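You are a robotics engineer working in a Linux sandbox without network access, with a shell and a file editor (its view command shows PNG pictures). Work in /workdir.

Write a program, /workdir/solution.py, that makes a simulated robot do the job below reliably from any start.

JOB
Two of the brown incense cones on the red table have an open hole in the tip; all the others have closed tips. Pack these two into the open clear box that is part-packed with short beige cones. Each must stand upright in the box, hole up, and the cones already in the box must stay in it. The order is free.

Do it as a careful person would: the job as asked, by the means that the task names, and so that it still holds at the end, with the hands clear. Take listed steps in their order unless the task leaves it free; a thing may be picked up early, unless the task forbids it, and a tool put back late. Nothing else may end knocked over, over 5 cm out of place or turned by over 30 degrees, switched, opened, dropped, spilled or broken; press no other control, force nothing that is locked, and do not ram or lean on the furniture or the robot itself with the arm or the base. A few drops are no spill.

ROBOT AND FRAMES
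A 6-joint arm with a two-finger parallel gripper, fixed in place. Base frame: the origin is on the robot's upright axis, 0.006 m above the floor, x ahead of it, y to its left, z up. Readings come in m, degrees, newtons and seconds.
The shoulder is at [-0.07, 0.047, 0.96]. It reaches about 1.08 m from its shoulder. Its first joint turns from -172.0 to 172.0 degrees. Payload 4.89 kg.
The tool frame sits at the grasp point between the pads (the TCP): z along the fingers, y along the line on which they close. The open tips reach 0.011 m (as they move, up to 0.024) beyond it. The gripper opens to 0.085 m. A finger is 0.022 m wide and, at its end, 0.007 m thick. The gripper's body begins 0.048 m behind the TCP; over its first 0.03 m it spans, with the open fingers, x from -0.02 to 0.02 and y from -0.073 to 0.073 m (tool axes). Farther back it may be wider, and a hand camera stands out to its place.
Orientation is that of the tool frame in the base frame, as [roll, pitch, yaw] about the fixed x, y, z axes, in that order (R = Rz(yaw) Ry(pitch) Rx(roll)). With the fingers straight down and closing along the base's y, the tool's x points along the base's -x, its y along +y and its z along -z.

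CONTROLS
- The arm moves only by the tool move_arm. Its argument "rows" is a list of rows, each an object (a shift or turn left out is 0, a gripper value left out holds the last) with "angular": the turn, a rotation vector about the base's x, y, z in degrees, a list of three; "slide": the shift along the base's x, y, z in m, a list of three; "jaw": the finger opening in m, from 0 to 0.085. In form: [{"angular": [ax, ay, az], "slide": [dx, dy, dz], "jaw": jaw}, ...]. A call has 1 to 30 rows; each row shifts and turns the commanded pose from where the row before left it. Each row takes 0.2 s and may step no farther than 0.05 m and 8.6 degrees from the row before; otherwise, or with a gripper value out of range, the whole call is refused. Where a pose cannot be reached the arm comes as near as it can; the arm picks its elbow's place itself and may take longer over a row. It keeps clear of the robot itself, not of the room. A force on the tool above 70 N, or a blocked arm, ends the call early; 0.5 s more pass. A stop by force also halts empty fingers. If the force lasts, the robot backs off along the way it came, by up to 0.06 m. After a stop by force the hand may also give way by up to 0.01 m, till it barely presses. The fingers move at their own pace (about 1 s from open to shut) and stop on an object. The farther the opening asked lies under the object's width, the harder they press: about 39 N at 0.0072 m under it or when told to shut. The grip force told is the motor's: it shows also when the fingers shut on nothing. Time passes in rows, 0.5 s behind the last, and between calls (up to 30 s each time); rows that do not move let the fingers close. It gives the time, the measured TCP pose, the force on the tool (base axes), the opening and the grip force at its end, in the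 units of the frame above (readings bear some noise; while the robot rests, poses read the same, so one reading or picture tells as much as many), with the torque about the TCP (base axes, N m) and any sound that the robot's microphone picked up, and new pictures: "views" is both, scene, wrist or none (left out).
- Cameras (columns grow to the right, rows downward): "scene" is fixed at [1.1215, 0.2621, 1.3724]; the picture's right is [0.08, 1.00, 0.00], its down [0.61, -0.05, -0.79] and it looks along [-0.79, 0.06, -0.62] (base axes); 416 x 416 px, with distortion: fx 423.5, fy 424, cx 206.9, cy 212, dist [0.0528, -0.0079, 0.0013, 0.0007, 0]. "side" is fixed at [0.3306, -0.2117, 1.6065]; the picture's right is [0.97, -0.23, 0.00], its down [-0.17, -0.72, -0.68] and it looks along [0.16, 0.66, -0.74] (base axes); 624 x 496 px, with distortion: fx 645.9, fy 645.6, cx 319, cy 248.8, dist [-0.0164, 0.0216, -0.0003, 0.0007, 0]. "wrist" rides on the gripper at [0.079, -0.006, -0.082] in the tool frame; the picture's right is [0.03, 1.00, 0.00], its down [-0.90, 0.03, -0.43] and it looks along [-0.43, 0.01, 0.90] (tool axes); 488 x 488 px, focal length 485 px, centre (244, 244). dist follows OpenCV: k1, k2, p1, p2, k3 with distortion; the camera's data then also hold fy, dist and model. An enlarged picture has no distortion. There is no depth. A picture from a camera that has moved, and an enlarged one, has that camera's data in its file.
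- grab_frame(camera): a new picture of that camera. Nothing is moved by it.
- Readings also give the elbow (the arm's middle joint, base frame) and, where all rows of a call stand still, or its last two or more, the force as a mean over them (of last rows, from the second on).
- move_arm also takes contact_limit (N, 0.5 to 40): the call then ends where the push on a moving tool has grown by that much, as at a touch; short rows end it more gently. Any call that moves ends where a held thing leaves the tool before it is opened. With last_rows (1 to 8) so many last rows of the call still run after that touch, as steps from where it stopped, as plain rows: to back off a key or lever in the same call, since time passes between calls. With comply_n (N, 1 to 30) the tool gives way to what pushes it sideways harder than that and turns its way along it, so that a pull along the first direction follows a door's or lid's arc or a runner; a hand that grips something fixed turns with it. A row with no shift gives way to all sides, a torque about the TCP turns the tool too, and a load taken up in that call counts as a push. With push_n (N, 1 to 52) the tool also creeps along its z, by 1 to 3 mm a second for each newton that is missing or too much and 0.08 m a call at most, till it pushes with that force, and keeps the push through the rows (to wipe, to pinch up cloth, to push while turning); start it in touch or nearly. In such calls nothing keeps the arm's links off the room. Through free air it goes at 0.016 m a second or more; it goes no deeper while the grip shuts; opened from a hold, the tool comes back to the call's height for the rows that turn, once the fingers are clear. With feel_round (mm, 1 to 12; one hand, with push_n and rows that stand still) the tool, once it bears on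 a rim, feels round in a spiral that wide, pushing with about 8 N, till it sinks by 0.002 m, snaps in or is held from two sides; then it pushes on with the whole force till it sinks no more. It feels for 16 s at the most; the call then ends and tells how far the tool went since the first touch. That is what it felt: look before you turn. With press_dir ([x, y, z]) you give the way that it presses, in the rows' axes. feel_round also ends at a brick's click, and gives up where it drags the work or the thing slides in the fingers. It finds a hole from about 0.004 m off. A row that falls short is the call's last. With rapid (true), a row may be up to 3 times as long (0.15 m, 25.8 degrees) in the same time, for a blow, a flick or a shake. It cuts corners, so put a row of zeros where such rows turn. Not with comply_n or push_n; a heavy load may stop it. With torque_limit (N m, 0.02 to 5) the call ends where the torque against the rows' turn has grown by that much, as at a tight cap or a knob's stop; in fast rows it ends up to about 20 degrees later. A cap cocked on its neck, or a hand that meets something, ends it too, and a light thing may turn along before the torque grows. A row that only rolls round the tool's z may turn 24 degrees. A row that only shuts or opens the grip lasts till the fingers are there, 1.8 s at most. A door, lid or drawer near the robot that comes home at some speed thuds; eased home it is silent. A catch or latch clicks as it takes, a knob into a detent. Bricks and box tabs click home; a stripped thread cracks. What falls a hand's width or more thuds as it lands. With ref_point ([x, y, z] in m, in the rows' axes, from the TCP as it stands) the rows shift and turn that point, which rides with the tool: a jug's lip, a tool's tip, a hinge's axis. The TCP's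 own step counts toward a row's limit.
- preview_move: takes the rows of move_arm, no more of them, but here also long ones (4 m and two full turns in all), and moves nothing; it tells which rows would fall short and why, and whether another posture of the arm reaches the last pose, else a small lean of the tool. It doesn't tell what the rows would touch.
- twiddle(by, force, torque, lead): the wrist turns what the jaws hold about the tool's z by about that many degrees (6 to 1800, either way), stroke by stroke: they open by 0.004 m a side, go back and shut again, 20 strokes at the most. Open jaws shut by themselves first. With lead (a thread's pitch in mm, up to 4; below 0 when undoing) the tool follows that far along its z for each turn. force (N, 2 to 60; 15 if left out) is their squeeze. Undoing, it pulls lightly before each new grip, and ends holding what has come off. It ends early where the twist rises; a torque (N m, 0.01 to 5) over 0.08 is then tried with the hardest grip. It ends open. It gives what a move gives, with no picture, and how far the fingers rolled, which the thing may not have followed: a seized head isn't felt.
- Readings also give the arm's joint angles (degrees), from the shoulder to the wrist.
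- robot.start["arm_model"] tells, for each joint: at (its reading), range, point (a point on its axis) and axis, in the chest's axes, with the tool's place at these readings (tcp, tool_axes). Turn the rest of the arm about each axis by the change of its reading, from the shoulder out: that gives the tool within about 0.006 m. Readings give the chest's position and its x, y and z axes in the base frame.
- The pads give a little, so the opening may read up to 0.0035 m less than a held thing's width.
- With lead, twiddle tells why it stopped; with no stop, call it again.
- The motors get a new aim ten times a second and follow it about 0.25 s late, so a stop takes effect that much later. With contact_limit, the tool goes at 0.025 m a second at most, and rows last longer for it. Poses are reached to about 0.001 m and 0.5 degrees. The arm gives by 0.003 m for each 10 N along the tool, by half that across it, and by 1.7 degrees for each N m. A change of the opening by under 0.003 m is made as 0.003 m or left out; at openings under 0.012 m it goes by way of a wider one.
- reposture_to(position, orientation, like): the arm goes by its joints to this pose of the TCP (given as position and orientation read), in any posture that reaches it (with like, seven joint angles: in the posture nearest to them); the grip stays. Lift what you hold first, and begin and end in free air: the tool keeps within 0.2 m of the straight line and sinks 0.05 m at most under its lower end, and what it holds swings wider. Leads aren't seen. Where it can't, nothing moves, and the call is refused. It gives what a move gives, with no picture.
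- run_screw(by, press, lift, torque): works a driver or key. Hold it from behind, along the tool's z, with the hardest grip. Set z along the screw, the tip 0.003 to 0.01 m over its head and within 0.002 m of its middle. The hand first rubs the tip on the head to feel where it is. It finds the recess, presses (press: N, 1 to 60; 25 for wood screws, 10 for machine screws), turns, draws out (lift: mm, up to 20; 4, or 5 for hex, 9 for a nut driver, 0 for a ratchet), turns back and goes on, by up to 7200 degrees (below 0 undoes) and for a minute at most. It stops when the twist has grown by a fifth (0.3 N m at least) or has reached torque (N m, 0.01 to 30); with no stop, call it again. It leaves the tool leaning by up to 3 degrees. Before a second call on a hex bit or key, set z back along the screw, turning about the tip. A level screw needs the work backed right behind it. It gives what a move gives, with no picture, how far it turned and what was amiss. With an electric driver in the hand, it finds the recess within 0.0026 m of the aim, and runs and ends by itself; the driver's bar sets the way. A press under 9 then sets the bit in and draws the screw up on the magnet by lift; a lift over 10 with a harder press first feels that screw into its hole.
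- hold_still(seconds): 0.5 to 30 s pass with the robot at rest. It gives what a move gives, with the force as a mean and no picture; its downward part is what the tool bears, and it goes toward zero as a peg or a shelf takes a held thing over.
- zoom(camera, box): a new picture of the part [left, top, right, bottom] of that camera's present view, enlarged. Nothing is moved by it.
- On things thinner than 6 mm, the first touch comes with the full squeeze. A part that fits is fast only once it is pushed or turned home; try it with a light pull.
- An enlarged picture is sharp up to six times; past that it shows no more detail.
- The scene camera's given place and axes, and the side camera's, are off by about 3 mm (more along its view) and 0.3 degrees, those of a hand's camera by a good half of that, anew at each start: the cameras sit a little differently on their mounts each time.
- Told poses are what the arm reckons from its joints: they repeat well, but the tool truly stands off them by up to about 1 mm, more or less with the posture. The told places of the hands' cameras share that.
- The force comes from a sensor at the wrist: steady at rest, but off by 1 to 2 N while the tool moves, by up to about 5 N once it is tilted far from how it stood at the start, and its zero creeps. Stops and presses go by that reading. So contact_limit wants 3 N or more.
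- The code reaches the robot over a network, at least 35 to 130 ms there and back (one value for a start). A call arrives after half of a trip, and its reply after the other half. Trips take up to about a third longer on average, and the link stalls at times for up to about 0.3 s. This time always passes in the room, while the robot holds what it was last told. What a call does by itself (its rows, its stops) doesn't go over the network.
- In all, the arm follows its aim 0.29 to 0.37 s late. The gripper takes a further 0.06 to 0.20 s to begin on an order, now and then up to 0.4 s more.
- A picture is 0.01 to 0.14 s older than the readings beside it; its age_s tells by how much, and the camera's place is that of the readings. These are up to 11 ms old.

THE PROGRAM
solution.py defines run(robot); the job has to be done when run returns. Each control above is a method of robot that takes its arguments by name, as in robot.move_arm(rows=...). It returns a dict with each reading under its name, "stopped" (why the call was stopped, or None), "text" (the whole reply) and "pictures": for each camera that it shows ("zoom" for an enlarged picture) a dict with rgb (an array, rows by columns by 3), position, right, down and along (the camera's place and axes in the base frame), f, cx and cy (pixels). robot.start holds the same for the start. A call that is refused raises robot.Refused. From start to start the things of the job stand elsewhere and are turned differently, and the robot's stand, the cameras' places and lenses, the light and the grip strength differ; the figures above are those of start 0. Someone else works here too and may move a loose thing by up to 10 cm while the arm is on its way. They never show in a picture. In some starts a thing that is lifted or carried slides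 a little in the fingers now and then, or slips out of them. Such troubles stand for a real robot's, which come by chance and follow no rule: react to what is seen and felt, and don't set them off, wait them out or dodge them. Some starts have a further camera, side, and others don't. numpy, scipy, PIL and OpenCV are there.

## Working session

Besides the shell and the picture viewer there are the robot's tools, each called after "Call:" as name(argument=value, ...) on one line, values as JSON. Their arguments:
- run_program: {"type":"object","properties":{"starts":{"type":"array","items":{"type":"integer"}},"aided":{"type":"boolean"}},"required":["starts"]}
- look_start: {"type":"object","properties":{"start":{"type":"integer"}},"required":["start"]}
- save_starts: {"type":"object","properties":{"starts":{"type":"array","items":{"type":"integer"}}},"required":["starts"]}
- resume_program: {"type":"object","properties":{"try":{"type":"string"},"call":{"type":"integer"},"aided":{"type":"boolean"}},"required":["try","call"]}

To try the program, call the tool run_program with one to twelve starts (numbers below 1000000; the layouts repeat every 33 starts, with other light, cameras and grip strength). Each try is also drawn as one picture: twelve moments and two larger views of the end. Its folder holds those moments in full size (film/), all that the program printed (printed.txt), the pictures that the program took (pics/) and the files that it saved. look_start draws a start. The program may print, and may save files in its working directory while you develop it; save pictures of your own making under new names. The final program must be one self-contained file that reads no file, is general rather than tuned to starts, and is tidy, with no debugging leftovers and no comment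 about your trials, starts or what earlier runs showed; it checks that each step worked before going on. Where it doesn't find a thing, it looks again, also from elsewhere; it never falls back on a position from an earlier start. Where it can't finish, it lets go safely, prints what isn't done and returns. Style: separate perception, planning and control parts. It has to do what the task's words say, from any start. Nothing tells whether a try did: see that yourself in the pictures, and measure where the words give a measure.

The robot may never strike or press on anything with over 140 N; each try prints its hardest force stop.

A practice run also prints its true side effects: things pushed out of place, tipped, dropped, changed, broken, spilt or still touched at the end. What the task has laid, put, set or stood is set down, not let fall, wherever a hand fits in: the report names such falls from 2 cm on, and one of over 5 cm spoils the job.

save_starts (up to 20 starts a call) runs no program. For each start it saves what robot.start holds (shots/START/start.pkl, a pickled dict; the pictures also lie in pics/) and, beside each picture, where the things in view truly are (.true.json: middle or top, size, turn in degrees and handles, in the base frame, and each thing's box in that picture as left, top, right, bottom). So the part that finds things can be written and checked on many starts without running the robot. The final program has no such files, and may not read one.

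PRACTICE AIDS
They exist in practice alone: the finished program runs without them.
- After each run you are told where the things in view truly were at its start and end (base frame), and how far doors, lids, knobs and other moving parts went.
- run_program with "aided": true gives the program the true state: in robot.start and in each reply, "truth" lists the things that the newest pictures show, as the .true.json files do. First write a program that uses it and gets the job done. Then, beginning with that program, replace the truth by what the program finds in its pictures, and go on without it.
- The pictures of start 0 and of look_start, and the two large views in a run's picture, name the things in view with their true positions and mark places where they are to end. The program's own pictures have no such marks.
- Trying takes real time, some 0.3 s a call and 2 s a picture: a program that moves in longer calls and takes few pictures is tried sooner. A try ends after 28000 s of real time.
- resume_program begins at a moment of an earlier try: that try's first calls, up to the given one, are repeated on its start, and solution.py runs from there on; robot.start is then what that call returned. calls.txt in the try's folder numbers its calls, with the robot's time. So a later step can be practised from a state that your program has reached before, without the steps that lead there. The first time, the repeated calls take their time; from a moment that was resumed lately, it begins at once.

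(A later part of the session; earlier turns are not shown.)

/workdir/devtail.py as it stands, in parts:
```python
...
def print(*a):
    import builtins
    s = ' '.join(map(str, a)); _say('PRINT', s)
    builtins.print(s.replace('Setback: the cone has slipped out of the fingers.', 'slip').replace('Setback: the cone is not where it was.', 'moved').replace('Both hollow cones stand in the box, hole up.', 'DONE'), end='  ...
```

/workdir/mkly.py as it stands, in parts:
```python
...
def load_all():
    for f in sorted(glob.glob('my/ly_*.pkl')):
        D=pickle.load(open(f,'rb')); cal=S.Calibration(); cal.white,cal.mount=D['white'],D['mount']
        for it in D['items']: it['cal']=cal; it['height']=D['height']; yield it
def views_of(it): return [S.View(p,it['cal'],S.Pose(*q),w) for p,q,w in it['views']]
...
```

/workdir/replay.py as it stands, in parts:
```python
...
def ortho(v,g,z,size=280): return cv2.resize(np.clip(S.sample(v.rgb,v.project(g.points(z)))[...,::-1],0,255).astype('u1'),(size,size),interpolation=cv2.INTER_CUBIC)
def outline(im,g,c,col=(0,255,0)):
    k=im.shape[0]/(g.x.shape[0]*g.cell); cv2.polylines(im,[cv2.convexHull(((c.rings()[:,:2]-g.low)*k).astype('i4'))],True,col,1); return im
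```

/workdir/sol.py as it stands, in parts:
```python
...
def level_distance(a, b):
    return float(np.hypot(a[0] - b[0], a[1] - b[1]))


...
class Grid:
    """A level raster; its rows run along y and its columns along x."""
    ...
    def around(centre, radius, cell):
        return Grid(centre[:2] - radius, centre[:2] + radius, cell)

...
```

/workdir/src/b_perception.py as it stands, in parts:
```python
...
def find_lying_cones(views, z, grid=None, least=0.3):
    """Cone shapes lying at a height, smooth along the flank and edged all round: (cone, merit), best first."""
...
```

```bash
cd /workdir && cat src/d_control.py src/e_job.py
```

```text
# --------------------------------------------------------------------------
# Control
# --------------------------------------------------------------------------

# Paces, in metres for each row.
BRISK, CARRYING, GENTLE, CAREFUL, CREEPING = 0.045, 0.03, 0.012, 0.005, 0.001
LEAST_WIDTH = 0.010            # shut fingers that stand closer than this hold no cone
PAD_GIVE = 0.0009              # how much less than a held cone's width the opening reads
RELEASE = 0.0035               # frees a cone without shoving its neighbours
TOUCH = 4.5                    # newtons


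class Arm:
    """Takes the hand through poses and keeps track of the cone that it holds."""

    def __init__(self, robot):
        self.robot, self.reading = robot, robot.start
        joints = robot.start["joint angles"]
        self.pose = Pose.from_reading(robot.start, joints[0] - joints[-1])     # as last ordered
        self._shut = False
        self._held = self._held_width = self._hover = None

    @property
    def opening(self):
        return float(self.reading["gripper_width"])

    @property
    def measured(self):
        return Pose.from_reading(self.reading, self.pose.heading)

    def load(self, pose=None):
        """The held cone with the hand at a pose, by default the ordered one; None if the hand is empty."""
        return self._held and self._held[0].carried(self._held[1], pose or self.pose)

    def note_load(self, cone):
        self._held, self._held_width = (cone, self.measured), self.opening

    def follow(self, poses, pace=BRISK, jaw=None, guarded=False, picture=False):
        """Goes through the poses; tells whether it arrived, which a guarded move does not if it touches."""
        rows, last = [], self.pose
        for target in poses:
            start, count = last, int(np.ceil(last.effort(target) / pace - 1e-6))
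            for step in range(count):
                pose = start.toward(target, (step + 1) / count)
                swing = Rotation.from_matrix(pose.axes @ last.axes.T).as_rotvec(degrees=True)
                rows.append(({"slide": (pose.point - last.point).tolist(), "angular": swing.tolist()}, pose))
                last = pose
        closing = 0 if jaw is None else 2 + int(np.ceil(abs(jaw - self.opening) / 0.016))
        rows += [({}, last) for _ in range(max(int(picture or not rows), closing - len(rows)))]
        if jaw is not None:
            rows[0][0]["jaw"], self._shut = float(np.clip(jaw, 0.0, FULL_OPENING)), jaw == 0.0
        options = {"contact_limit": TOUCH} if guarded else {}
        while rows:
            batch, rows = rows[:30], rows[30:]
            if picture and not rows:
                options["views"] = "wrist"
            if not self._send(batch, options):
                if guarded:
                    return False
                raise Stopped("the arm was stopped on its way")
        return True

    def _send(self, batch, options):
        try:
            self.reading = self.robot.move_arm(rows=[row for row, _ in batch], **options)
        except self.robot.Refused as refusal:
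            raise Setback(f"a move was refused: {refusal}") from refusal
        self.pose = batch[-1][1]
        fell_short = "out of reach" in self.reading["text"]
        if self.reading["stopped"] or fell_short:
            joints = self.reading["joint angles"]
            self.pose = Pose.from_reading(self.reading, joints[0] - joints[-1])
        if self._held and not self._gripping():
            self._held = None
            raise Dropped("the cone has slipped out of the fingers")
        if fell_short:
            raise Setback("a pose was out of reach")
        return not self.reading["stopped"]

    def _gripping(self):
        return self.opening > LEAST_WIDTH and self.reading["gripper_force"] > 5.0

    def grip(self, cone, depth):
        """Shuts the fingers on a cone about `depth` below its tip; returns the depth that their opening tells."""
        self._insist([], jaw=0.0)
        if not self._gripping() or self.opening > 2 * cone.base_radius + 0.002:
            raise Setback("the fingers did not close on the cone")
        slide = depth - cone.depth_at((self.opening + PAD_GIVE) / 2)
        slide -= np.clip(slide, -0.003, 0.003)
        self.note_load(cone.shifted(-slide * cone.axis))
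        return depth - slide

    def skim(self, width):
        """Lowers the open fingers by touch, so that they will just clear the cloth once closed to a width."""
        start = self.pose
        if self.follow([start.shifted(-0.009 * UP)], CREEPING, guarded=True):
            raise Setback("the fingers did not feel the table")
        growth = (tip_reach(width) - tip_reach(self.opening)) * -start.axes[2, 2]
        self.follow([replace(start, point=at_height(start.point, self.pose.point[2] + growth + 0.0003))])

    def descend(self, pose, picture=False):
        """Goes in among the things, feeling its way, and remembers the way back."""
        self._hover = self._hover or self.pose
        if not self.follow([pose], CAREFUL, guarded=True, picture=picture):
            raise Setback("the hand met something on its way down")

    def set_down(self, pose, doubt):
        """Lowers the held cone straight to a pose until it bears; fails if that is not within `doubt` of its height."""
        self.descend(pose.shifted(doubt * UP))
        if abs(self.opening - self._held_width) > 0.0007:
            raise Setback("the cone has slid in the fingers")
        if self.follow([pose.shifted(-doubt * UP)], CREEPING, guarded=True):
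            raise Setback("the cone found nothing to stand on")

    def release(self, by=RELEASE):
        self._held = None
        self._insist([], jaw=self.opening + by)

    def withdraw(self):
        """Goes back out the way that it came."""
        if self._hover:
            self._insist([self._hover], pace=GENTLE)
            self._hover = None

    def back_out(self):
        """Withdraws after a mishap, first freeing whatever fingers that hold no cone may pinch."""
        if self._hover and not self._held and self._shut:
            self.release(2 * RELEASE)
        self.withdraw()

    def _insist(self, poses, **manner):
        """Makes a move that must be completed even if a thing coming free of the fingers stops it once."""
        try:
            self.follow(poses, **manner)
        except Stopped:
            self.follow(poses, **manner)


# --------------------------------------------------------------------------
# The job
# --------------------------------------------------------------------------

CONES_WANTED = 2
ATTEMPTS = 60
SEARCHES = 3
STRONG_LEAD = 0.55


class Job:
    """Finds the box and the hollow cones, and packs the cones one by one, checking each step."""

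    def __init__(self, robot):
        self.arm = Arm(robot)
        self.calibration = Calibration()
        self.room = Room([View(picture, Calibration()) for name, picture in robot.start["pictures"].items()
                          if name != "wrist"])
        self.planner = Planner(robot.start, self.room)
        self.box, self.last_box, self.box_views = None, None, []
        self.box_leads, self.cone_leads = [], []       # (thing, merit) from single pictures
        self.known, self.packed = [], []               # measured cones on the table and in the box
        self.focus, self.visited = self.room.hub, []   # where the search goes on, and where it has been
        self.stuck, self.cone_views = [], {}
        self.last_seen, self.pinch = None, 0.0         # of the cone that is being handled
        self.disturbed = False                         # whether a cone may have fallen over

    def run(self):
        setback = None
        for _ in range(ATTEMPTS):
            try:
                if setback:
                    self.recover(setback)
                setback = None
                self.advance()
            except Setback as trouble:
                print(f"Setback: {trouble}.")
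                setback = trouble
            if self.finished and not setback:
                return
        raise Unfinished("too many attempts went wrong")

    @property
    def finished(self):
        return len(self.packed) >= CONES_WANTED

    def advance(self):
        if self.box is None:
            self.find_box()
        if not self.arm.load():
            self.find_cones()
            if not self.finished:
                self.fetch_cone()
        if self.arm.load() and self.arm.load().lying:
            self.put_aside(standing=False)
        elif self.arm.load():
            self.pack()

    # Looking

    def travel(self, pose, picture=False):
        arm, planner = self.arm, self.planner
        obstacles = planner.table_obstacles(self.box)
        if arm.load():
            arm.follow(planner.carrying_route(obstacles, arm.pose, pose, arm.opening, arm.load()), CARRYING, picture=picture)
        else:
            arm.follow(planner.route(obstacles, arm.pose, pose, arm.opening), picture=picture)

    def view(self, of_load=False):
        """The picture that came with the last move; unless it is `of_load`, a held cone is masked out."""
        arm = self.arm
        masked = None if of_load else arm.load(arm.measured)
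        return View(arm.reading["pictures"]["wrist"], self.calibration, arm.measured, arm.opening, masked)

    def look(self, target, eye, heading=None):
        pose = self.planner.look(target, eye, self.arm.pose.heading if heading is None else heading)
        if self.arm.load() or self.arm.opening > FULL_OPENING - 0.003:
            self.travel(pose, picture=True)
        else:
            self.travel(pose)
            self.arm.follow([], jaw=FULL_OPENING, picture=True)
        view = self.view()
        if len(self.room.views) < 4:
            self.calibration.balance([earlier.rgb for earlier in self.room.views + [view]])
        self.room.add(view)
        return view

    def look_round(self, target, spread=0.065):
        """Views of a place from four sides."""
        ground = at_height(target, self.room.height)
        sides = self.room.facing + np.array([180.0, 270.0, 0.0, 90.0])
        return [self.look(ground + 0.02 * UP, ground + LOOK_HEIGHT * UP + spread * side) for side in direction(sides)]

    def scan(self, spot):
        """Looks at a patch of the table and notes what may be the box or a hollow cone."""
        self.visited.append(spot)
        self.focus = spot
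        ground = at_height(spot, self.room.height)
        view = self.look(ground, ground + SURVEY_HEIGHT * UP - 0.06 * direction(bearing(spot)))
        if self.box is None:
            self.box_leads += find_boxes(view, self.room.height + RIM_HEIGHT)
        self.cone_leads += find_hollow_cones(view, self.room.height)
        if self.disturbed:
            self.cone_leads += find_lying_cones(view, self.room)

    def scan_further(self):
        """Scans the next patch; tells whether one was left."""
        spot = self.planner.survey_spot(self.focus, self.visited)
        if spot is not None:
            self.scan(spot)
        return spot is not None

    def search_afresh(self, focus):
        self.room.well_seen[:] = False
        self.focus, self.visited = focus, []

    # The box

    def find_box(self):
        for _ in range(SEARCHES):
            while self.box_leads or self.scan_further():
                if self.box_leads:
                    lead = max(self.box_leads, key=lambda item: item[1])[0]
                    self.box_leads = [item for item in self.box_leads if level_distance(item[0].centre, lead.centre) > 0.03]
                    if self.study_box(lead):
                        return
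            self.search_afresh(self.focus)
        raise Unfinished("the open box was not found")

    def study_box(self, lead):
        """Measures the box from all round, which also settles the table's height and the camera's mount."""
        ground = at_height(lead.centre, self.room.height)
        ahead = self.planner.body.ahead(ground)
        views = [self.look(lead.centre, ground + LOOK_HEIGHT * UP - 0.04 * direction(ahead), ahead)]
        closer = [box for box, _ in find_boxes(views[0], lead.centre[2]) if level_distance(box.centre, ground) < 0.11]
        if not closer:
            return False
        box, mount = closer[0], self.calibration.mount
        above = at_height(box.centre, self.room.height + LOOK_HEIGHT)
        for swing, back in ((-100.0, 0.13), (-100.0, -0.04), (0.0, -0.05), (100.0, -0.04), (100.0, 0.13), (20.0, 0.14)):
            views.append(self.look(box.centre, above - back * direction(ahead + swing), ahead + swing))
        box, support = fit_box(views, box, calibrate=True)
        if np.median(support) < 0.4 or abs(box.scale - 1.0) > 0.12:
            self.calibration.mount = mount
            return False
        self.room.rebuild(box.table_height)
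        self.take_stock(box, views)
        return True

    def review_box(self):
        """Looks into the box anew."""
        views = self.look_round(self.box.centre, 0.045)
        box, support = fit_box(views, self.box)
        if np.median(support) < 0.4:
            self.lose_box()
        self.take_stock(box, views)

    def take_stock(self, box, views):
        """Keeps as packed only those cones that these views show standing in the box, hole up."""
        if self.last_box:
            box = replace(box, yaw=self.last_box.yaw + wrap(2 * (box.yaw - self.last_box.yaw)) / 2)
        expected = [cone.carried(self.last_box.pose, box.pose) for cone in self.packed]
        seen = [measure_standing_cone(views, cone.shifted((box.floor_height - cone.base[2]) * UP)) for cone in expected]
        self.packed = [cone for cone in seen if cone and cone.slant < ASKEW]
        self.box = self.last_box = box
        self.box_views, self.box_leads = views, []
        if len(self.packed) < len(expected):
            self.last_seen = box.centre
            raise Setback("a cone is not seen standing where it was put")

    def lose_box(self):
        self.search_afresh(self.box.centre)
        self.box, self.box_leads = None, [(self.box, 1.0)]
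        raise Setback("the box is not where it was")

    # The cones

    def is_new(self, cone):
        return all(level_distance(cone.middle, other.middle) > 0.014 for other in self.known + self.packed + self.stuck)

    def find_cones(self):
        """Searches until all cones that are still to be packed are measured, or at least one is."""
        for _ in range(SEARCHES):
            while (missing := CONES_WANTED - len(self.packed + self.known + self.stuck)) > 0:
                self.cone_leads = [item for item in self.cone_leads if self.is_new(item[0])]
                lead, merit = max(self.cone_leads, key=lambda item: item[1], default=(None, 0.0))
                if merit < STRONG_LEAD and self.scan_further():
                    continue
                if lead is None:
                    self.search_afresh(self.focus)
                    break
                self.inspect(lead)
            if self.known or self.finished:
                return
            if missing <= 0:
                raise Unfinished("there is no room to grasp what is left")
        raise Unfinished("no further hollow cone was found")

    def inspect(self, lead):
        """Looks closely at a lead and, if it is a hollow cone, measures it and its surroundings."""
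        self.cone_leads = [item for item in self.cone_leads
                           if level_distance(item[0].middle, lead.middle) > 0.016 or item[0].lying != lead.lying]
        views = self.look_round(lead.middle)
        cone = measure_lead(views, lead, self.room.height)
        if cone and self.is_new(cone):
            if self.box.beyond_floor(cone.base) < 0.0 and cone.slant < ASKEW:
                self.packed.append(cone)
            else:
                self.known.append(cone)
                self.cone_views[cone] = views

    def fetch_cone(self):
        """Ends with a hollow cone upright in the hand, or with a fallen one a step nearer to that."""
        cone = min(self.known, key=lambda candidate: (not candidate.lying, candidate.length))
        views = self.cone_views.pop(cone)
        self.known.remove(cone)
        self.last_seen = cone.middle
        for overlap, look_wider in ((0.002, False), (0.002, True), (0.007, False), (0.014, False)):
            if look_wider:
                views = views + self.look_round(cone.middle, 0.2)
            grasp, standing = self.choose_grasp(cone, views, overlap)
            if grasp:
                self.pick(cone, grasp)
                if cone.lying:
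                    self.put_aside(standing)
                return
        self.stuck.append(cone)

    def choose_grasp(self, cone, views, overlap):
        """The best grasp, and whether the cone can be stood up with it; else it can only be laid down handier."""
        planner = self.planner
        obstacles = planner.obstacles_near(cone.middle, 0.22, views, self.box, without=cone)
        if not cone.lying:
            return next(iter(planner.upright_grasps(cone, obstacles, overlap)), None), True
        table = planner.table_obstacles(self.box)
        for standing, grasps in ((True, planner.raising_grasps), (False, planner.fetching_grasps)):
            for grasp in grasps(cone, obstacles, overlap)[:12]:
                if planner.rest(table, grasp.pose, centred(cone, grasp.pose, grasp.depth), grasp.opening, standing):
                    return grasp, standing
        return None, False

    def pick(self, cone, grasp):
        """Goes down round the cone, seeing on the way that it is still there, grips it and lifts it."""
        arm, pose = self.arm, grasp.pose
        self.planner.shunned.append(pose)
        arm.follow([], jaw=grasp.opening)
        self.travel(pose.shifted(grasp.way_out), picture=True)
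        for rest_of_way in (0.35, 0.0, None):
            seen = confirm_cone(self.view(), cone)
            if seen is None:
                raise Setback("the cone is not where it was")
            if rest_of_way is not None:
                pose, cone = pose.shifted(at_height(seen.middle - cone.middle, 0.0)), seen
                arm.descend(pose.shifted(rest_of_way * grasp.way_out), picture=True)
        if cone.lying:
            arm.skim(2 * cone.radius(grasp.depth))
        depth = pinch_depth(cone, arm.measured)
        self.pinch = arm.grip(centred(cone, arm.measured, depth), depth)
        self.planner.shunned.pop()
        arm.withdraw()

    def put_aside(self, standing=True):
        """Sets the held cone down on bare cloth, to be taken up again in a better way."""
        arm = self.arm
        self.examine_load(self.choose_rest(standing).shifted(LIFT * UP))
        pose = self.choose_rest(standing)
        self.travel(pose.shifted(LIFT * UP))
        arm.set_down(pose, 0.015)
        self.cone_leads.append((arm.load(), 2.0))
        self.last_seen = self.focus = arm.load().middle
        arm.release(0.014)
        arm.withdraw()

    def choose_rest(self, standing):
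        arm, planner = self.arm, self.planner
        pose = planner.rest(planner.table_obstacles(self.box), arm.pose, arm.load(), arm.opening + 0.014, standing)
        if pose is None:
            raise Setback("there is no bare place for the cone")
        return pose

    def pack(self):
        """Sees how the cone sits in the fingers and where the box is, stands the cone in it and checks the result."""
        arm = self.arm
        content = self.planner.obstacles_near(self.box.centre, 0.12, self.box_views, self.box, packed=self.packed)
        if pose := self.choose_slot(content):
            self.examine_load(pose.shifted(LIFT * UP))
            pose = self.choose_slot(content)
        if pose is None:
            self.put_aside()
            return
        self.travel(pose.shifted(LIFT * UP), picture=True)
        box, support = fit_box([self.view()], self.box)
        shift = box.centre - self.box.centre
        if support[0] < 0.2 or np.linalg.norm(shift) > 0.004 or abs(box.yaw - self.box.yaw) > 3.0:
            self.lose_box()
        arm.set_down(pose.shifted(0.5 * shift), 0.007)
        self.packed.append(arm.load())
        self.last_seen = None
        arm.release()
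        arm.withdraw()
        self.review_box()

    def choose_slot(self, content):
        """The pose that stands the held cone in the box; None if the hand leans too much to fit in."""
        arm, follower = self.arm, None
        if len(self.packed) + 1 < CONES_WANTED:
            follower = Cone(np.zeros(3), (self.known[0].length if self.known else CONE_LENGTH) * UP)
        pose, room = self.planner.slot(self.box, content, arm.pose, arm.load(), arm.opening + RELEASE / 2, follower)
        if room < 0.0 and np.linalg.norm(pose.lean) > 7.0:
            return None
        if room < -0.004:
            raise Setback("the free place in the box is too tight")
        return pose

    def examine_load(self, near):
        arm = self.arm
        obstacles = self.planner.table_obstacles(self.box)
        self.travel(self.planner.check_pose(obstacles, near, arm.opening, arm.load(near)), picture=True)
        held = arm.load(arm.measured)
        arm.note_load(measure_held_cone(self.view(of_load=True), held, held.below_tip(self.pinch)))

    # Mishaps

    def recover(self, setback):
        """Gets the hand clear and, if it is empty, looks where the cone was last."""
        if isinstance(setback, Dropped):
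            self.last_seen = self.arm.pose.point
        self.arm.back_out()
        if not self.arm.load() and self.last_seen is not None:
            spot, self.last_seen, self.disturbed = self.last_seen, None, True
            self.known = [cone for cone in self.known if level_distance(cone.middle, spot) > 0.12]
            self.cone_leads = []
            self.search_afresh(spot)
            self.scan(spot)

    def give_up(self):
        """Leaves nothing in the hand, and the hand clear."""
        self.arm.back_out()
        if self.arm.load():
            self.put_aside(not self.arm.load().lying)


def run(robot):
    job = Job(robot)
    try:
        job.run()
        print("Both hollow cones stand in the box, hole up.")
    except (Unfinished, Setback) as reason:
        job.give_up()
        print(f"Not done: {len(job.packed)} of {CONES_WANTED} hollow cones are packed; {reason}.")
```

```bash
cd /workdir && cat mkly.py && echo ------- && cat t.py && echo ------- && cat replay.py && echo ------ && cat devtail.py && echo ----- && cat ed.py build.sh lg.sh gl.py; grep -n "def measure_lying_cone" -A32 runs/019_start3/solution.py
```

```text
"""collect recorded views that were taken while a hollow cone lay on the table"""
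from replay import *
import glob,re,os,sys
from multiprocessing import Pool
def one(run):
    out=f'my/ly_{run}.pkl'
    if os.path.exists(out): return
    log=open(f'runs/{run}/log.txt').read()
    if 'slipped' not in log and 'LAID' not in log: return
    st,rec,V,box,room,P=setup(run,9999); items=[]
    def lying(v): return [np.array(t['centre']) for t in v.r.get('truth') or [] if 'hollow' in t['name'] and t['tilt']>45 and t['centre'][2]>.5]
    def pack(i): v=V[i]; return (v.r['pictures']['wrist'],(v.pose.point,v.pose.heading,v.pose.lean),v.r['gripper_width'])
    for l in log.split('\n'):
        m=re.match(r'#(\d+) (scan|inspect) ',l)
        if not m: continue
        n=int(m[1]); ids=[i for i in sorted(V) if i<=n][-(1 if m[2]=='scan' else 4):]; lead=None
        if m[2]=='inspect':
            q=re.search(r'b=(\[.*?\]) d=(\[.*?\])',l); lead=(np.array(eval(q[1]))/1e3,np.array(eval(q[2]))/1e3)
            if lead[1][2]>.025: continue
        items.append(dict(run=run,n=n,kind=m[2],views=[pack(i) for i in ids],true=sum((lying(V[i]) for i in ids),[]),lead=lead))
    cal=V[min(V)].calibration
    pickle.dump(dict(items=items,white=cal.white,mount=cal.mount,height=room.height),open(out,'wb'))
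def load_all():
    for f in sorted(glob.glob('my/ly_*.pkl')):
        D=pickle.load(open(f,'rb')); cal=S.Calibration(); cal.white,cal.mount=D['white'],D['mount']
        for it in D['items']: it['cal']=cal; it['height']=D['height']; yield it
def views_of(it): return [S.View(p,it['cal'],S.Pose(*q),w) for p,q,w in it['views']]
if __name__=='__main__':
    runs=[f.split('/')[1] for f in sorted(glob.glob('runs/*/rec.pkl'))]
    with Pool(4) as p: p.map(one,runs)
    A=list(load_all()); print(len(A),sum(i['kind']=='scan' for i in A))
-------
from mkly import *
import time
def f(it):
    v=views_of(it)[0]; t=time.process_time(); L=S.find_lying_cones([v],it['height']+.011,least=.2); t=time.process_time()-t
    T=[c for c in it['true'] if (v.classes_at(c[None]+.02*S.direction(np.arange(4)*90.))>0).all() and S.off_upright(v.origin-c)<36]
    hit=[max([s for c,s in L if S.level_distance(c.middle,p)<.014],default=0) for p in T]
    false=[(round(s,2),np.round(c.middle[:2],2).tolist()) for c,s in L if all(S.level_distance(c.middle,p)>.03 for p in it['true'])]
    return it['run'],it['n'],hit,false,t
with Pool(4) as p: R=p.map(f,[i for i in load_all() if i['kind']=='scan'])
print('hits',sorted(round(h,2) for r in R for h in r[2])); print('low',[(r[0],r[1]) for r in R if r[2] and min(r[2])<.6])
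F=sorted([(s,xy,r[0],r[1]) for r in R for s,xy in r[3]],reverse=True)
print('heap',[f[0] for f in F if f[1][0]>.68 and f[1][1]<.45][:30]); print([f for f in F if not(f[1][0]>.68 and f[1][1]<.45)][:10],np.mean([r[4] for r in R]))
-------
"""Replays a recorded try through the present code (valid while it makes the same calls)."""
import pickle, numpy as np, cv2, sol as S
from grid import grid
np.set_printoptions(suppress=True,precision=1,linewidth=200)
def load(run): return pickle.load(open(f'runs/{run}/rec.pkl','rb'))
def mkviews(run,cal=None):
    st,rec=load(run); cal=cal or S.Calibration(); V={}
    for i,(k,r) in enumerate(rec):
        if r['pictures'].get('wrist'):
            j=r['joint angles']; V[i+1]=S.View(r['pictures']['wrist'],cal,S.Pose.from_reading(r,j[0]-j[-1]),r['gripper_width']); V[i+1].r=r
    cal.balance([V[i].rgb for i in sorted(V)[:4]])
    return st,rec,V,cal
def crop(v,cone,size=300,half=0.035,cls=False,more=()):
    c=v.project(cone.middle); h=half*v.focal[0]/((cone.middle-v.origin)@v.axes[2]); k=size/(2*h)
    M=np.array([[k,0,size/2-k*c[0]],[0,k,size/2-k*c[1]]])
    src=PAL[v.classes] if cls else np.clip(v.rgb[...,::-1],0,255).astype('u1')
    im=cv2.warpAffine(src,M,(size,size),flags=cv2.INTER_CUBIC if not cls else 0)
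    for cn,col in [(cone,(0,255,0))]+[(m,(255,255,0)) for m in more]:
        P=v.project(cn.rings())@M[:,:2].T+M[:,2]
        for p in P: cv2.circle(im,tuple(int(round(x)) for x in p),1,col,-1)
    return im
PAL=np.array([(0,0,0),(60,40,160),(120,40,0),(90,190,220),(110,110,110),(240,240,240)],'u1')
def setup(run,upto):
    """room, box and calibration from the recorded views up to a call"""
    import re
    st,rec,V,cal=mkviews(run); L=[l for l in open(f'runs/{run}/log.txt') if ' fit_box ' in l][0]
    n=int(L.split()[0][1:]); x,y,z,yaw=map(float,re.search(r'Box\(\[(.*?), (.*?), (.*?)\] (\S+)',L).groups())
    box,_=S.fit_box([V[i] for i in sorted(V) if i<=n][-7:],S.Box(np.array([x,y,z+41.5])/1e3,yaw),True)
    room=S.Room([S.View(p,S.Calibration()) for k,p in st['pictures'].items() if k!='wrist'])
    room.views=[V[i] for i in sorted(V) if i<=upto and V[i].r['gripper_width']>.08]; room.rebuild(box.table_height)
    return st,rec,V,box,room,S.Planner(st,room)
def hmap(H,top=.16,size=440): return cv2.resize(cv2.applyColorMap((H/top*255).clip(0,255).astype('u1'),cv2.COLORMAP_VIRIDIS),(size,size),interpolation=0)
def pic(v,size=440): return cv2.resize(np.clip(v.rgb[...,::-1],0,255).astype('u1'),(size,size),interpolation=cv2.INTER_AREA)
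def truths(im,g,V,size=440):
    k=size/(g.x.shape[0]*g.cell); seen=set()
    for v in V:
        for t in v.r.get('truth',[]):
            if 'centre' in t and max(t['size'][:2])>.05:
                c=(np.array(t['centre'][:2])-g.low)*k; cv2.polylines(im,[cv2.boxPoints((tuple(c),tuple(np.array(t['size'][:2])*k),t['yaw'])).astype(int)],True,(0,0,255),1)
    return im
def ortho(v,g,z,size=280): return cv2.resize(np.clip(S.sample(v.rgb,v.project(g.points(z)))[...,::-1],0,255).astype('u1'),(size,size),interpolation=cv2.INTER_CUBIC)
def outline(im,g,c,col=(0,255,0)):
    k=im.shape[0]/(g.x.shape[0]*g.cell); cv2.polylines(im,[cv2.convexHull(((c.rings()[:,:2]-g.low)*k).astype('i4'))],True,col,1); return im
------


# ---- development tracing (never part of the final file) ----
import pickle as _pk, time as _tm, traceback as _tb
_LOG = None; _REC = []; _STATE = {}
def _say(*a):
    if _LOG: _LOG.write(' '.join(map(str, a)) + '\n'); _LOG.flush()
def _fmt(x):
    if isinstance(x, Cone): return f'Cone(b={np.round(x.base*1e3,1).tolist()} d={np.round((x.tip-x.base)*1e3,1).tolist()} r={x.base_radius*1e3:.1f}/{x.tip_radius*1e3:.1f})'
    if isinstance(x, Box): return f'Box({np.round(at_height(x.centre,x.floor_height)*1e3,1).tolist()} {x.yaw:.1f} {x.scale:.3f})'
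    if isinstance(x, Pose): return f'Pose({np.round(x.point*1e3).astype(int).tolist()} h={x.heading:.0f} tilt={x.lean@direction(x.heading+90.):.0f}/{x.lean@direction(x.heading):.0f})'
    if isinstance(x, Grasp): return f'Grasp({_fmt(x.pose)} o={x.opening*1e3:.0f} d={x.depth*1e3:.1f})'
    if isinstance(x, (list, tuple)): return '[' + ', '.join(_fmt(v) for v in x[:3]) + (f' +{len(x)-3}' if len(x) > 3 else '') + ']'
    if isinstance(x, np.ndarray): return str(np.round(x, 3).tolist()) if x.size < 12 else 'arr'
    if isinstance(x, float): return f'{x:.4f}'
    return str(x) if isinstance(x, (bool, int, str, type(None), Exception)) else '.'
def _truth():
    out = []
    for t in _STATE.get('truth') or []:
        if 'hollow' in t['name']: out.append(f"{np.round(np.array(t['centre'])*1e3).astype(int).tolist()}t{t['tilt']}")
        if t['name'] == 'open box': out.append(f"box{np.round(np.array(t['top'])*1e3).astype(int).tolist()}{t['yaw']}")
    return ' '.join(sorted(out))
def _trace(owner, name, args=False, truth=False, quiet=False):
    fn = owner[name] if isinstance(owner, dict) else getattr(owner, name)
    def wrapped(*a, **k):
        t0 = _tm.process_time(); r = fn(*a, **k)
        if r or not quiet:
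            _say(f'#{len(_REC)}', name, _fmt([v for v in a if _fmt(v) != '.']) if args else '', '->', _fmt(r), f'({_tm.process_time()-t0:.1f}s)', ('TRUE ' + _truth()) if truth else '')
        return r
    owner.__setitem__(name, wrapped) if isinstance(owner, dict) else setattr(owner, name, wrapped)
class _Proxy:
    def __init__(s, robot): s.r = robot; s.start = robot.start; s.Refused = robot.Refused; _STATE['truth'] = robot.start.get('truth')
    def move_arm(s, **k):
        r = s.r.move_arm(**k); _REC.append((k, r))
        if r.get('truth'): _STATE['truth'] = r['truth']
        extra = [l for l in r['text'].split('\n') if 'sound' in l or 'hear' in l or 'reach' in l]
        if r['stopped'] or extra or k['rows'][0].get('jaw', 1) < 0.001: _say(f'#{len(_REC)}', 't', r['time'], r['position'], 'jaw', k['rows'][0].get('jaw'), 'w', r['gripper_width'], r['gripper_force'], 'F', r['ft_force'], (r['stopped'] or '')[:60], extra)
        return r
_run = run
def run(robot):
    global _LOG
    _LOG = open('log.txt', 'w'); g = globals()
    for n in ('measure_lying_cone', 'confirm_cone', 'fit_box', 'measure_standing_cone'): _trace(g, n, truth=True)
    _trace(g, 'measure_held_cone', args=True, truth=True)
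    for n in ('find_lying_cones', 'find_boxes'): _trace(g, n, quiet=True)
    for n in ('_fitting', 'slot', 'rest', 'check_pose'): _trace(Planner, n)
    for n in ('scan', 'recover'): _trace(Job, n, args=True)
    _trace(Job, 'inspect', args=True)
    try: _run(_Proxy(robot))
    except Exception: _say(_tb.format_exc()); print('CRASH', _tb.format_exc()[-300:])
    finally:
        _say('END', _REC[-1][1]['time'] if _REC else 0, _truth())
        _pk.dump((robot.start, _REC), open('rec.pkl', 'wb'))
def print(*a):
    import builtins
    s = ' '.join(map(str, a)); _say('PRINT', s)
    builtins.print(s.replace('Setback: the cone has slipped out of the fingers.', 'slip').replace('Setback: the cone is not where it was.', 'moved').replace('Both hollow cones stand in the box, hole up.', 'DONE'), end=' ')
-----
def sub(part, old, new, count=1):
    import glob
    p=glob.glob(f'/workdir/src/{part}_*.py')[0]; s=open(p).read()
    assert s.count(old)>=1, ('missing',old[:60])
    assert count==0 or s.count(old)==count, ('many',s.count(old),old[:60])
    open(p,'w').write(s.replace(old,new))
def cut(part, begin, end, new):
    import glob
    p=glob.glob(f'/workdir/src/{part}_*.py')[0]; s=open(p).read()
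    assert s.count(begin)==1, ('begin',s.count(begin),begin)
    i=s.index(begin); j=s.index(end,i+1) if end else len(s)
    open(p,'w').write(s[:i]+new+s[j:])
cd /workdir; cat src/[a-z]_*.py > sol.py
if [ "$1" = dev ]; then cat sol.py devtail.py > solution.py; elif [ "$1" = final ]; then cp sol.py solution.py; fi
python3 -m py_compile sol.py; python3 -m pyflakes sol.py 2>/dev/null; wc -l sol.py
# lg.sh run from to : log lines, shortened
awk -v a=${2:-0} -v b=${3:-9999} '{n=substr($1,2)+0; if ($1!~/^#/ || (n>=a && n<=b)) print}' runs/$1/log.txt | grep -v -E " scan | find_boxes |check_pose| inspect " | sed -E 's/ box\[[^]]*\]-?[0-9.]+//; s/, Grasp\(.*\) (\+[0-9]+)\]/ \1]/; s/stopped in row/row/; s/the force on the tool changed.*/touch/; s/\([0-9.]+s\)//; s/measure_//; s/  +/ /g; s/, /,/g' | cut -c1-${4:-210}
"""one line per grip: grasp, width, outcome"""
import pickle,sys,numpy as np, sol as S
for run in sys.argv[1:]:
    st,rec=pickle.load(open(f'runs/{run}/rec.pkl','rb')); print(run); held=None
    def true(i,p):
        for k,r in rec[i:]:
            T=[t for t in r.get('truth') or [] if 'hollow' in t['name']] if r['pictures'] else []
            T=[t for t in T if S.level_distance(t['centre'],p)<.16]
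            if T:
                t=min(T,key=lambda t:S.level_distance(t['centre'],p)); return f"{np.round(np.array(t['centre'])*1e3).astype(int).tolist()}t{t['tilt']}".replace(' ','')
    for i,(k,r) in enumerate(rec):
        j=k['rows'][0].get('jaw'); P=S.Pose.from_reading(r,0.)
        if j==0.0 and not held: held=[f"#{i+1} {true(i-3,P.point)} lean{np.linalg.norm(P.lean):.0f} F{r['gripper_force']:.0f} w",r['time'],P.point]
        if held:
            if j: print(' ',held[0],'released'); held=None; continue
            held[0]+=f" {r['gripper_width']*1e3:.1f}"
            if r['gripper_width']<.01: print(' ',held[0],f"LOST #{i+1} at {np.round((P.point-held[2])*1e3).astype(int).tolist()}".replace(', ',','),(r['stopped'] or '')[11:17],'->',true(i+1,P.point)); held=None
655:def measure_lying_cone(views, guess, table_height):
656-    """The lying cone, tried both ways round, if it has a hollow cone's blunt shape; else None."""
657-    def lying(cone):
658-        lift = np.array([cone.base[2] - cone.base_radius, cone.tip[2] - cone.tip_radius]) - table_height
659-        return np.r_[usual_shape(cone), lift / [0.002, 0.004]]
660-
661-    turned = lying_cone(guess.middle, bearing(-guess.axis), table_height)
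662-    cone, support = max((fit_cone(views, start, lying, reaches=(0.006, 0.005, 0.003, 0.002))
663-                         for start in (guess, turned)), key=lambda fit: fit[1] - 0.02 * np.abs(usual_shape(fit[0])).sum())
664-    blunt = cone.tip_radius > 0.75 * CONE_TIP_RADIUS and cone.base_radius > 0.88 * CONE_BASE_RADIUS
665-    fits = support > 0.3 and abs(cone.length - CONE_LENGTH) < 0.008
666-    return replace(cone, plumb=cone.axis) if fits and blunt else None
667-
668-
669-def measure_lead(views, lead, table_height):
670-    """The hollow cone that close views show at about a lead's place, or None."""
671-    if lead.lying:
672-        return measure_lying_cone(views, lying_cone(lead.middle, bearing(lead.axis), table_height), table_height)
673-    nearby = Grid.around(lead.tip, 0.03, 0.0006)
674-    sightings = [item for view in views for item in find_hollow_cones(view, table_height, nearby)
675-                 if level_distance(item[0].tip, lead.tip) < 0.018]
676-    return measure_standing_cone(views, max(sightings, key=lambda item: item[1])[0]) if sightings else None
677-
678-
679-def rim_lines(view, z):
680-    """How much each pixel stands out as part of a thin, whitish line."""
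681-    blue = np.log(view.rgb[..., 1:].min(axis=2) + 8.0)
682-    lines = cv2.morphologyEx(blue, cv2.MORPH_TOPHAT, disc(0.007 * view.pixels_per_metre(z)))
683-    return np.where(np.isin(view.classes, (UNSEEN, TAN)), np.float32(0), lines)
684-
685-
686-def find_boxes(view, z):
687-    """Rims that hold both cones and a clear sight of the cloth: (box, merit), best first."""
```

View /workdir/start0/pics/000_side.png

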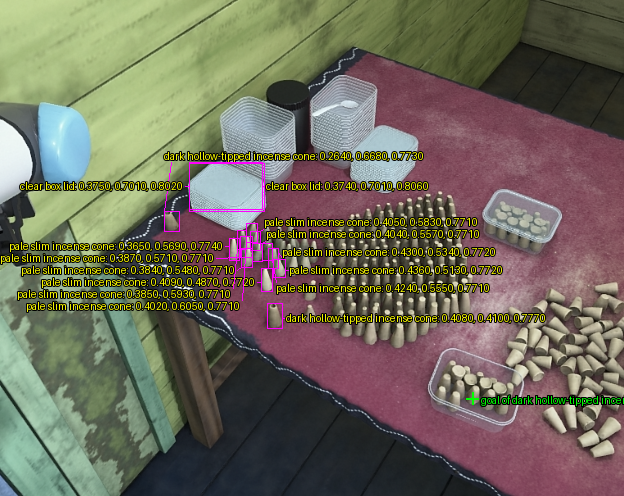

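```bash
cd /workdir && sh build.sh && cat > t2.py <<'EOF'
from mkly import *
A=[i for i in load_all() if i['kind']=='inspect']
print(len(A))
for it in A:
    b,d=it['lead']; m=b+d/2
    T=[t for t in it['true'] if S.level_distance(t,m)<.04]
    print(it['run'],it['n'],np.round(m*1e3), np.round((T[0]-[0,0,it['height']])*1e3,1) if T else None)
EOF
python3 t2.py | awk '{printf "%s | ", $0} NR%3==0{print ""}'
```

```text
1836 sol.py
99 | 010_start10 49 [397. 848. 771.] [396.  848.    9.2] | 010_start10 54 [395. 848. 771.] [396.  848.    9.2] | 
010_start10 59 [396. 849. 771.] [396.  848.    9.2] | 010_start10 64 [397. 848. 771.] [396.  848.    9.2] | 010_start10 69 [396. 848. 771.] [396.  848.    9.2] | 
010_start10 74 [397. 848. 771.] [396.  848.    9.2] | 010_start10 79 [395. 848. 771.] [396.  848.    9.2] | 010_start10 84 [396. 848. 771.] [396.  848.    9.2] | 
010_start10 89 [397. 848. 771.] [396.  848.    9.2] | 010_start10 94 [396. 849. 771.] [396.  848.    9.2] | 010_start10 99 [397. 848. 771.] [396.  848.    9.2] | 
010_start10 104 [396. 848. 771.] [396.  848.    9.2] | 011_start10 30 [433. 573. 771.] [435.  573.    7.1] | 011_start10 39 [434. 573. 771.] [435.  573.    7.1] | 
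011_start10 48 [434. 574. 771.] [435.  573.    7.1] | 011_start10 57 [434. 573. 771.] [435.  573.    7.1] | 011_start10 66 [433. 573. 771.] [435.  573.    7.1] | 
011_start10 75 [435. 573. 771.] [435.  573.    7.1] | 011_start10 84 [434. 572. 771.] [435.  573.    7.1] | 011_start10 93 [434. 573. 771.] [435.  573.    7.1] | 
011_start10 102 [433. 573. 771.] [435.  573.    7.1] | 011_start10 111 [434. 573. 771.] [435.  573.    7.1] | 011_start10 120 [435. 573. 771.] [435.  573.    7.1] | 
011_start10 129 [433. 573. 771.] [435.  573.    7.1] | 011_start10 138 [434. 573. 771.] [435.  573.    7.1] | 011_start20 38 [216. 588. 774.] [216.  589.   10.9] | 
014_start10 75 [471. 859. 771.] [471. 858.   9.] | 014_start10 90 [443. 752. 771.] [445. 753.   9.] | 014_start10 106 [452. 752. 771.] [451. 752.   9.] | 
014_start10 124 [347. 605. 770.] [346. 605.   9.] | 014_start10 152 [790. 299. 771.] None | 014_start10 156 [732. 449. 771.] None | 
014_start10 160 [900. 320. 771.] None | 014_start10 164 [330. 753. 771.] None | 014_start10 168 [569. 783. 771.] None | 
014_start10 172 [437. 700. 771.] None | 014_start26 70 [601. 787. 775.] [600. 787.  10.] | 014_start26 86 [566. 788. 775.] [569. 787.   9.] | 
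014_start8 34 [391. 485. 774.] [390.  485.   10.1] | 014_start8 50 [414. 492. 774.] [417.  494.   10.1] | 014_start8 65 [409. 492. 774.] [410.  491.   10.1] | 
014_start8 84 [427. 416. 775.] [427.  418.   10.1] | 018_start10 72 [410. 854. 771.] [410.  854.    8.9] | 018_start10 93 [345. 591. 773.] [345.  590.    8.9] | 
018_start10 110 [365. 552. 771.] [365.  552.    8.9] | 018_start20 43 [199. 597. 774.] [200.  598.    8.6] | 018_start20 59 [236. 613. 774.] [236.  610.   11.6] | 
018_start20 98 [268. 553. 774.] [264.  552.    9.6] | 018_start20 118 [475. 396. 770.] [478.  396.    9.6] | 018_start20 156 [263. 543. 774.] [263.  543.   11.6] | 
018_start20 175 [172. 666. 776.] [173.  665.   11.6] | 018_start20 191 [165. 664. 774.] [164.  664.   11.6] | 018_start20 207 [127. 677. 774.] [129.  677.    7.6] | 
018_start20 245 [245. 564. 774.] [245.  564.   11.6] | 018_start26 70 [591. 645. 775.] None | 018_start26 74 [481. 615. 775.] [451.  609.   23.2] | 
018_start26 78 [450. 637. 775.] [451.  609.   23.2] | 018_start8 44 [320. 461. 773.] [322.  462.   11.6] | 018_start8 78 [379. 498. 773.] [380.  498.   11.6] | 
018_start8 93 [458. 446. 773.] [460.  448.    8.6] | 018_start8 112 [363. 495. 771.] [363.  500.    8.6] | 019_start22 32 [572. 743. 761.] [572.  745.   11.1] | 
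019_start22 53 [439. 507. 760.] [437.  508.   11.1] | 019_start23 48 [521. 710. 760.] [524. 709.  10.] | 019_start23 67 [514. 330. 764.] [518. 329.  10.] | 
019_start29 49 [517. 640. 761.] None | 019_start29 53 [553. 704. 761.] [553.  702.   13.8] | 019_start29 78 [1048.  346.  761.] None | 
019_start29 82 [1017.  147.  761.] None | 019_start29 86 [553. 704. 761.] [553.  702.   13.8] | 019_start29 111 [531. 599. 761.] None | 
019_start29 140 [510. 542. 761.] None | 019_start29 145 [867. 253. 761.] None | 019_start29 163 [510. 542. 761.] None | 
019_start29 169 [511. 544. 761.] None | 019_start29 188 [512. 542. 761.] None | 019_start29 208 [510. 542. 761.] None | 
019_start29 225 [988. 500. 761.] None | 019_start29 236 [1082. -175.  761.] None | 019_start29 240 [511. 543. 761.] None | 
019_start29 244 [1042.  113.  761.] None | 019_start29 248 [850. 462. 761.] None | 019_start29 252 [546. 708. 761.] [551.  704.   13.8] | 
019_start29 276 [457. 506. 773.] [452.  495.    7.8] | 019_start29 287 [453. 493. 761.] [452.  495.    7.8] | 019_start29 306 [571. 413. 762.] [570.  416.    7.8] | 
019_start3 42 [455. 714. 778.] [454.  715.   11.8] | 019_start3 57 [518. 622. 778.] [520.  623.   10.8] | 019_start3 72 [518. 621. 778.] [520.  623.   10.8] | 
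019_start3 88 [518. 622. 778.] [520.  623.   10.8] | 019_start3 108 [513. 630. 778.] [514.  627.   10.8] | 019_start3 124 [513. 629. 778.] [514.  627.   10.8] | 
019_start3 140 [513. 629. 778.] [514.  627.   10.8] | 019_start3 156 [513. 629. 778.] [514.  627.   10.8] | 019_start3 176 [508. 635. 778.] [506.  632.   10.8] | 
019_start3 195 [497. 646. 778.] [497.  643.   10.8] | 019_start3 210 [498. 646. 778.] [497.  643.   10.8] | 019_start3 230 [502. 658. 778.] [500.  658.   11.8] | 
019_start3 249 [432. 483. 782.] [432.  482.   11.8] | 
```

```bash
cd /workdir && cat > t2.py <<'EOF'
from mkly import *
import time
def cases():
    out=[]
    for it in load_all():
        if it['kind']!='inspect': continue
        b,d=it['lead']; it['m']=m=b+d/2
        T=[t for t in it['true'] if S.level_distance(t,m)<.04]; it['t']=T[0] if T else None
        if any(o['run']==it['run'] and S.level_distance(o['m'],m)<.005 for o in out): continue
        out.append(it)
    return out
if __name__=='__main__':
    A=cases(); print(len(A))
    want=[('018_start26',74),('019_start29',53),('019_start3',57),('019_start3',108),('019_start3',195)]
    ims=[]
    for it in A:
        if (it['run'],it['n']) not in want: continue
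        V=views_of(it); g=S.Grid.around(it['t'],.05,.0004)
        res=[]; t=time.time()
        for rise in (.009,.015,.021,.027,.033,.039):
            L=S.find_lying_cones(V,it['height']+rise,S.Grid.around(it['m'],.07,.0015))
            L=[l for l in L if S.level_distance(l[0].middle,it['m'])<.035]
            if L: res.append((L[0][1],rise,L[0][0]))
        print(it['run'],it['n'],[(r,round(s,2)) for s,r,c in res],time.time()-t)
        s,r,c=max(res,key=lambda x:x[0])
        ims+=[outline(ortho(v,g,it['height']+r,240),g,c) for v in V]
    cv2.imwrite('my/g.png',np.vstack([np.hstack(ims[i:i+4]) for i in range(0,len(ims),4)]))
EOF
python3 t2.py
```

```text
64
018_start26 74 [(0.009, 0.67), (0.015, 0.74), (0.021, 0.78), (0.027, 0.82), (0.033, 0.83), (0.039, 0.77)] 0.7069053649902344
019_start29 53 [(0.009, 0.92), (0.015, 1.09), (0.021, 1.11), (0.027, 0.95), (0.033, 0.76), (0.039, 0.6)] 0.6815025806427002
019_start3 57 [(0.009, 1.03), (0.015, 0.98), (0.021, 0.79), (0.027, 0.67), (0.033, 0.5), (0.039, 0.34)] 0.7065269947052002
019_start3 108 [(0.009, 1.0), (0.015, 0.96), (0.021, 0.82), (0.027, 0.65), (0.033, 0.5), (0.039, 0.33)] 0.6452841758728027
019_start3 195 [(0.009, 1.02), (0.015, 1.01), (0.021, 0.84), (0.027, 0.63), (0.033, 0.43)] 0.6359071731567383
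```

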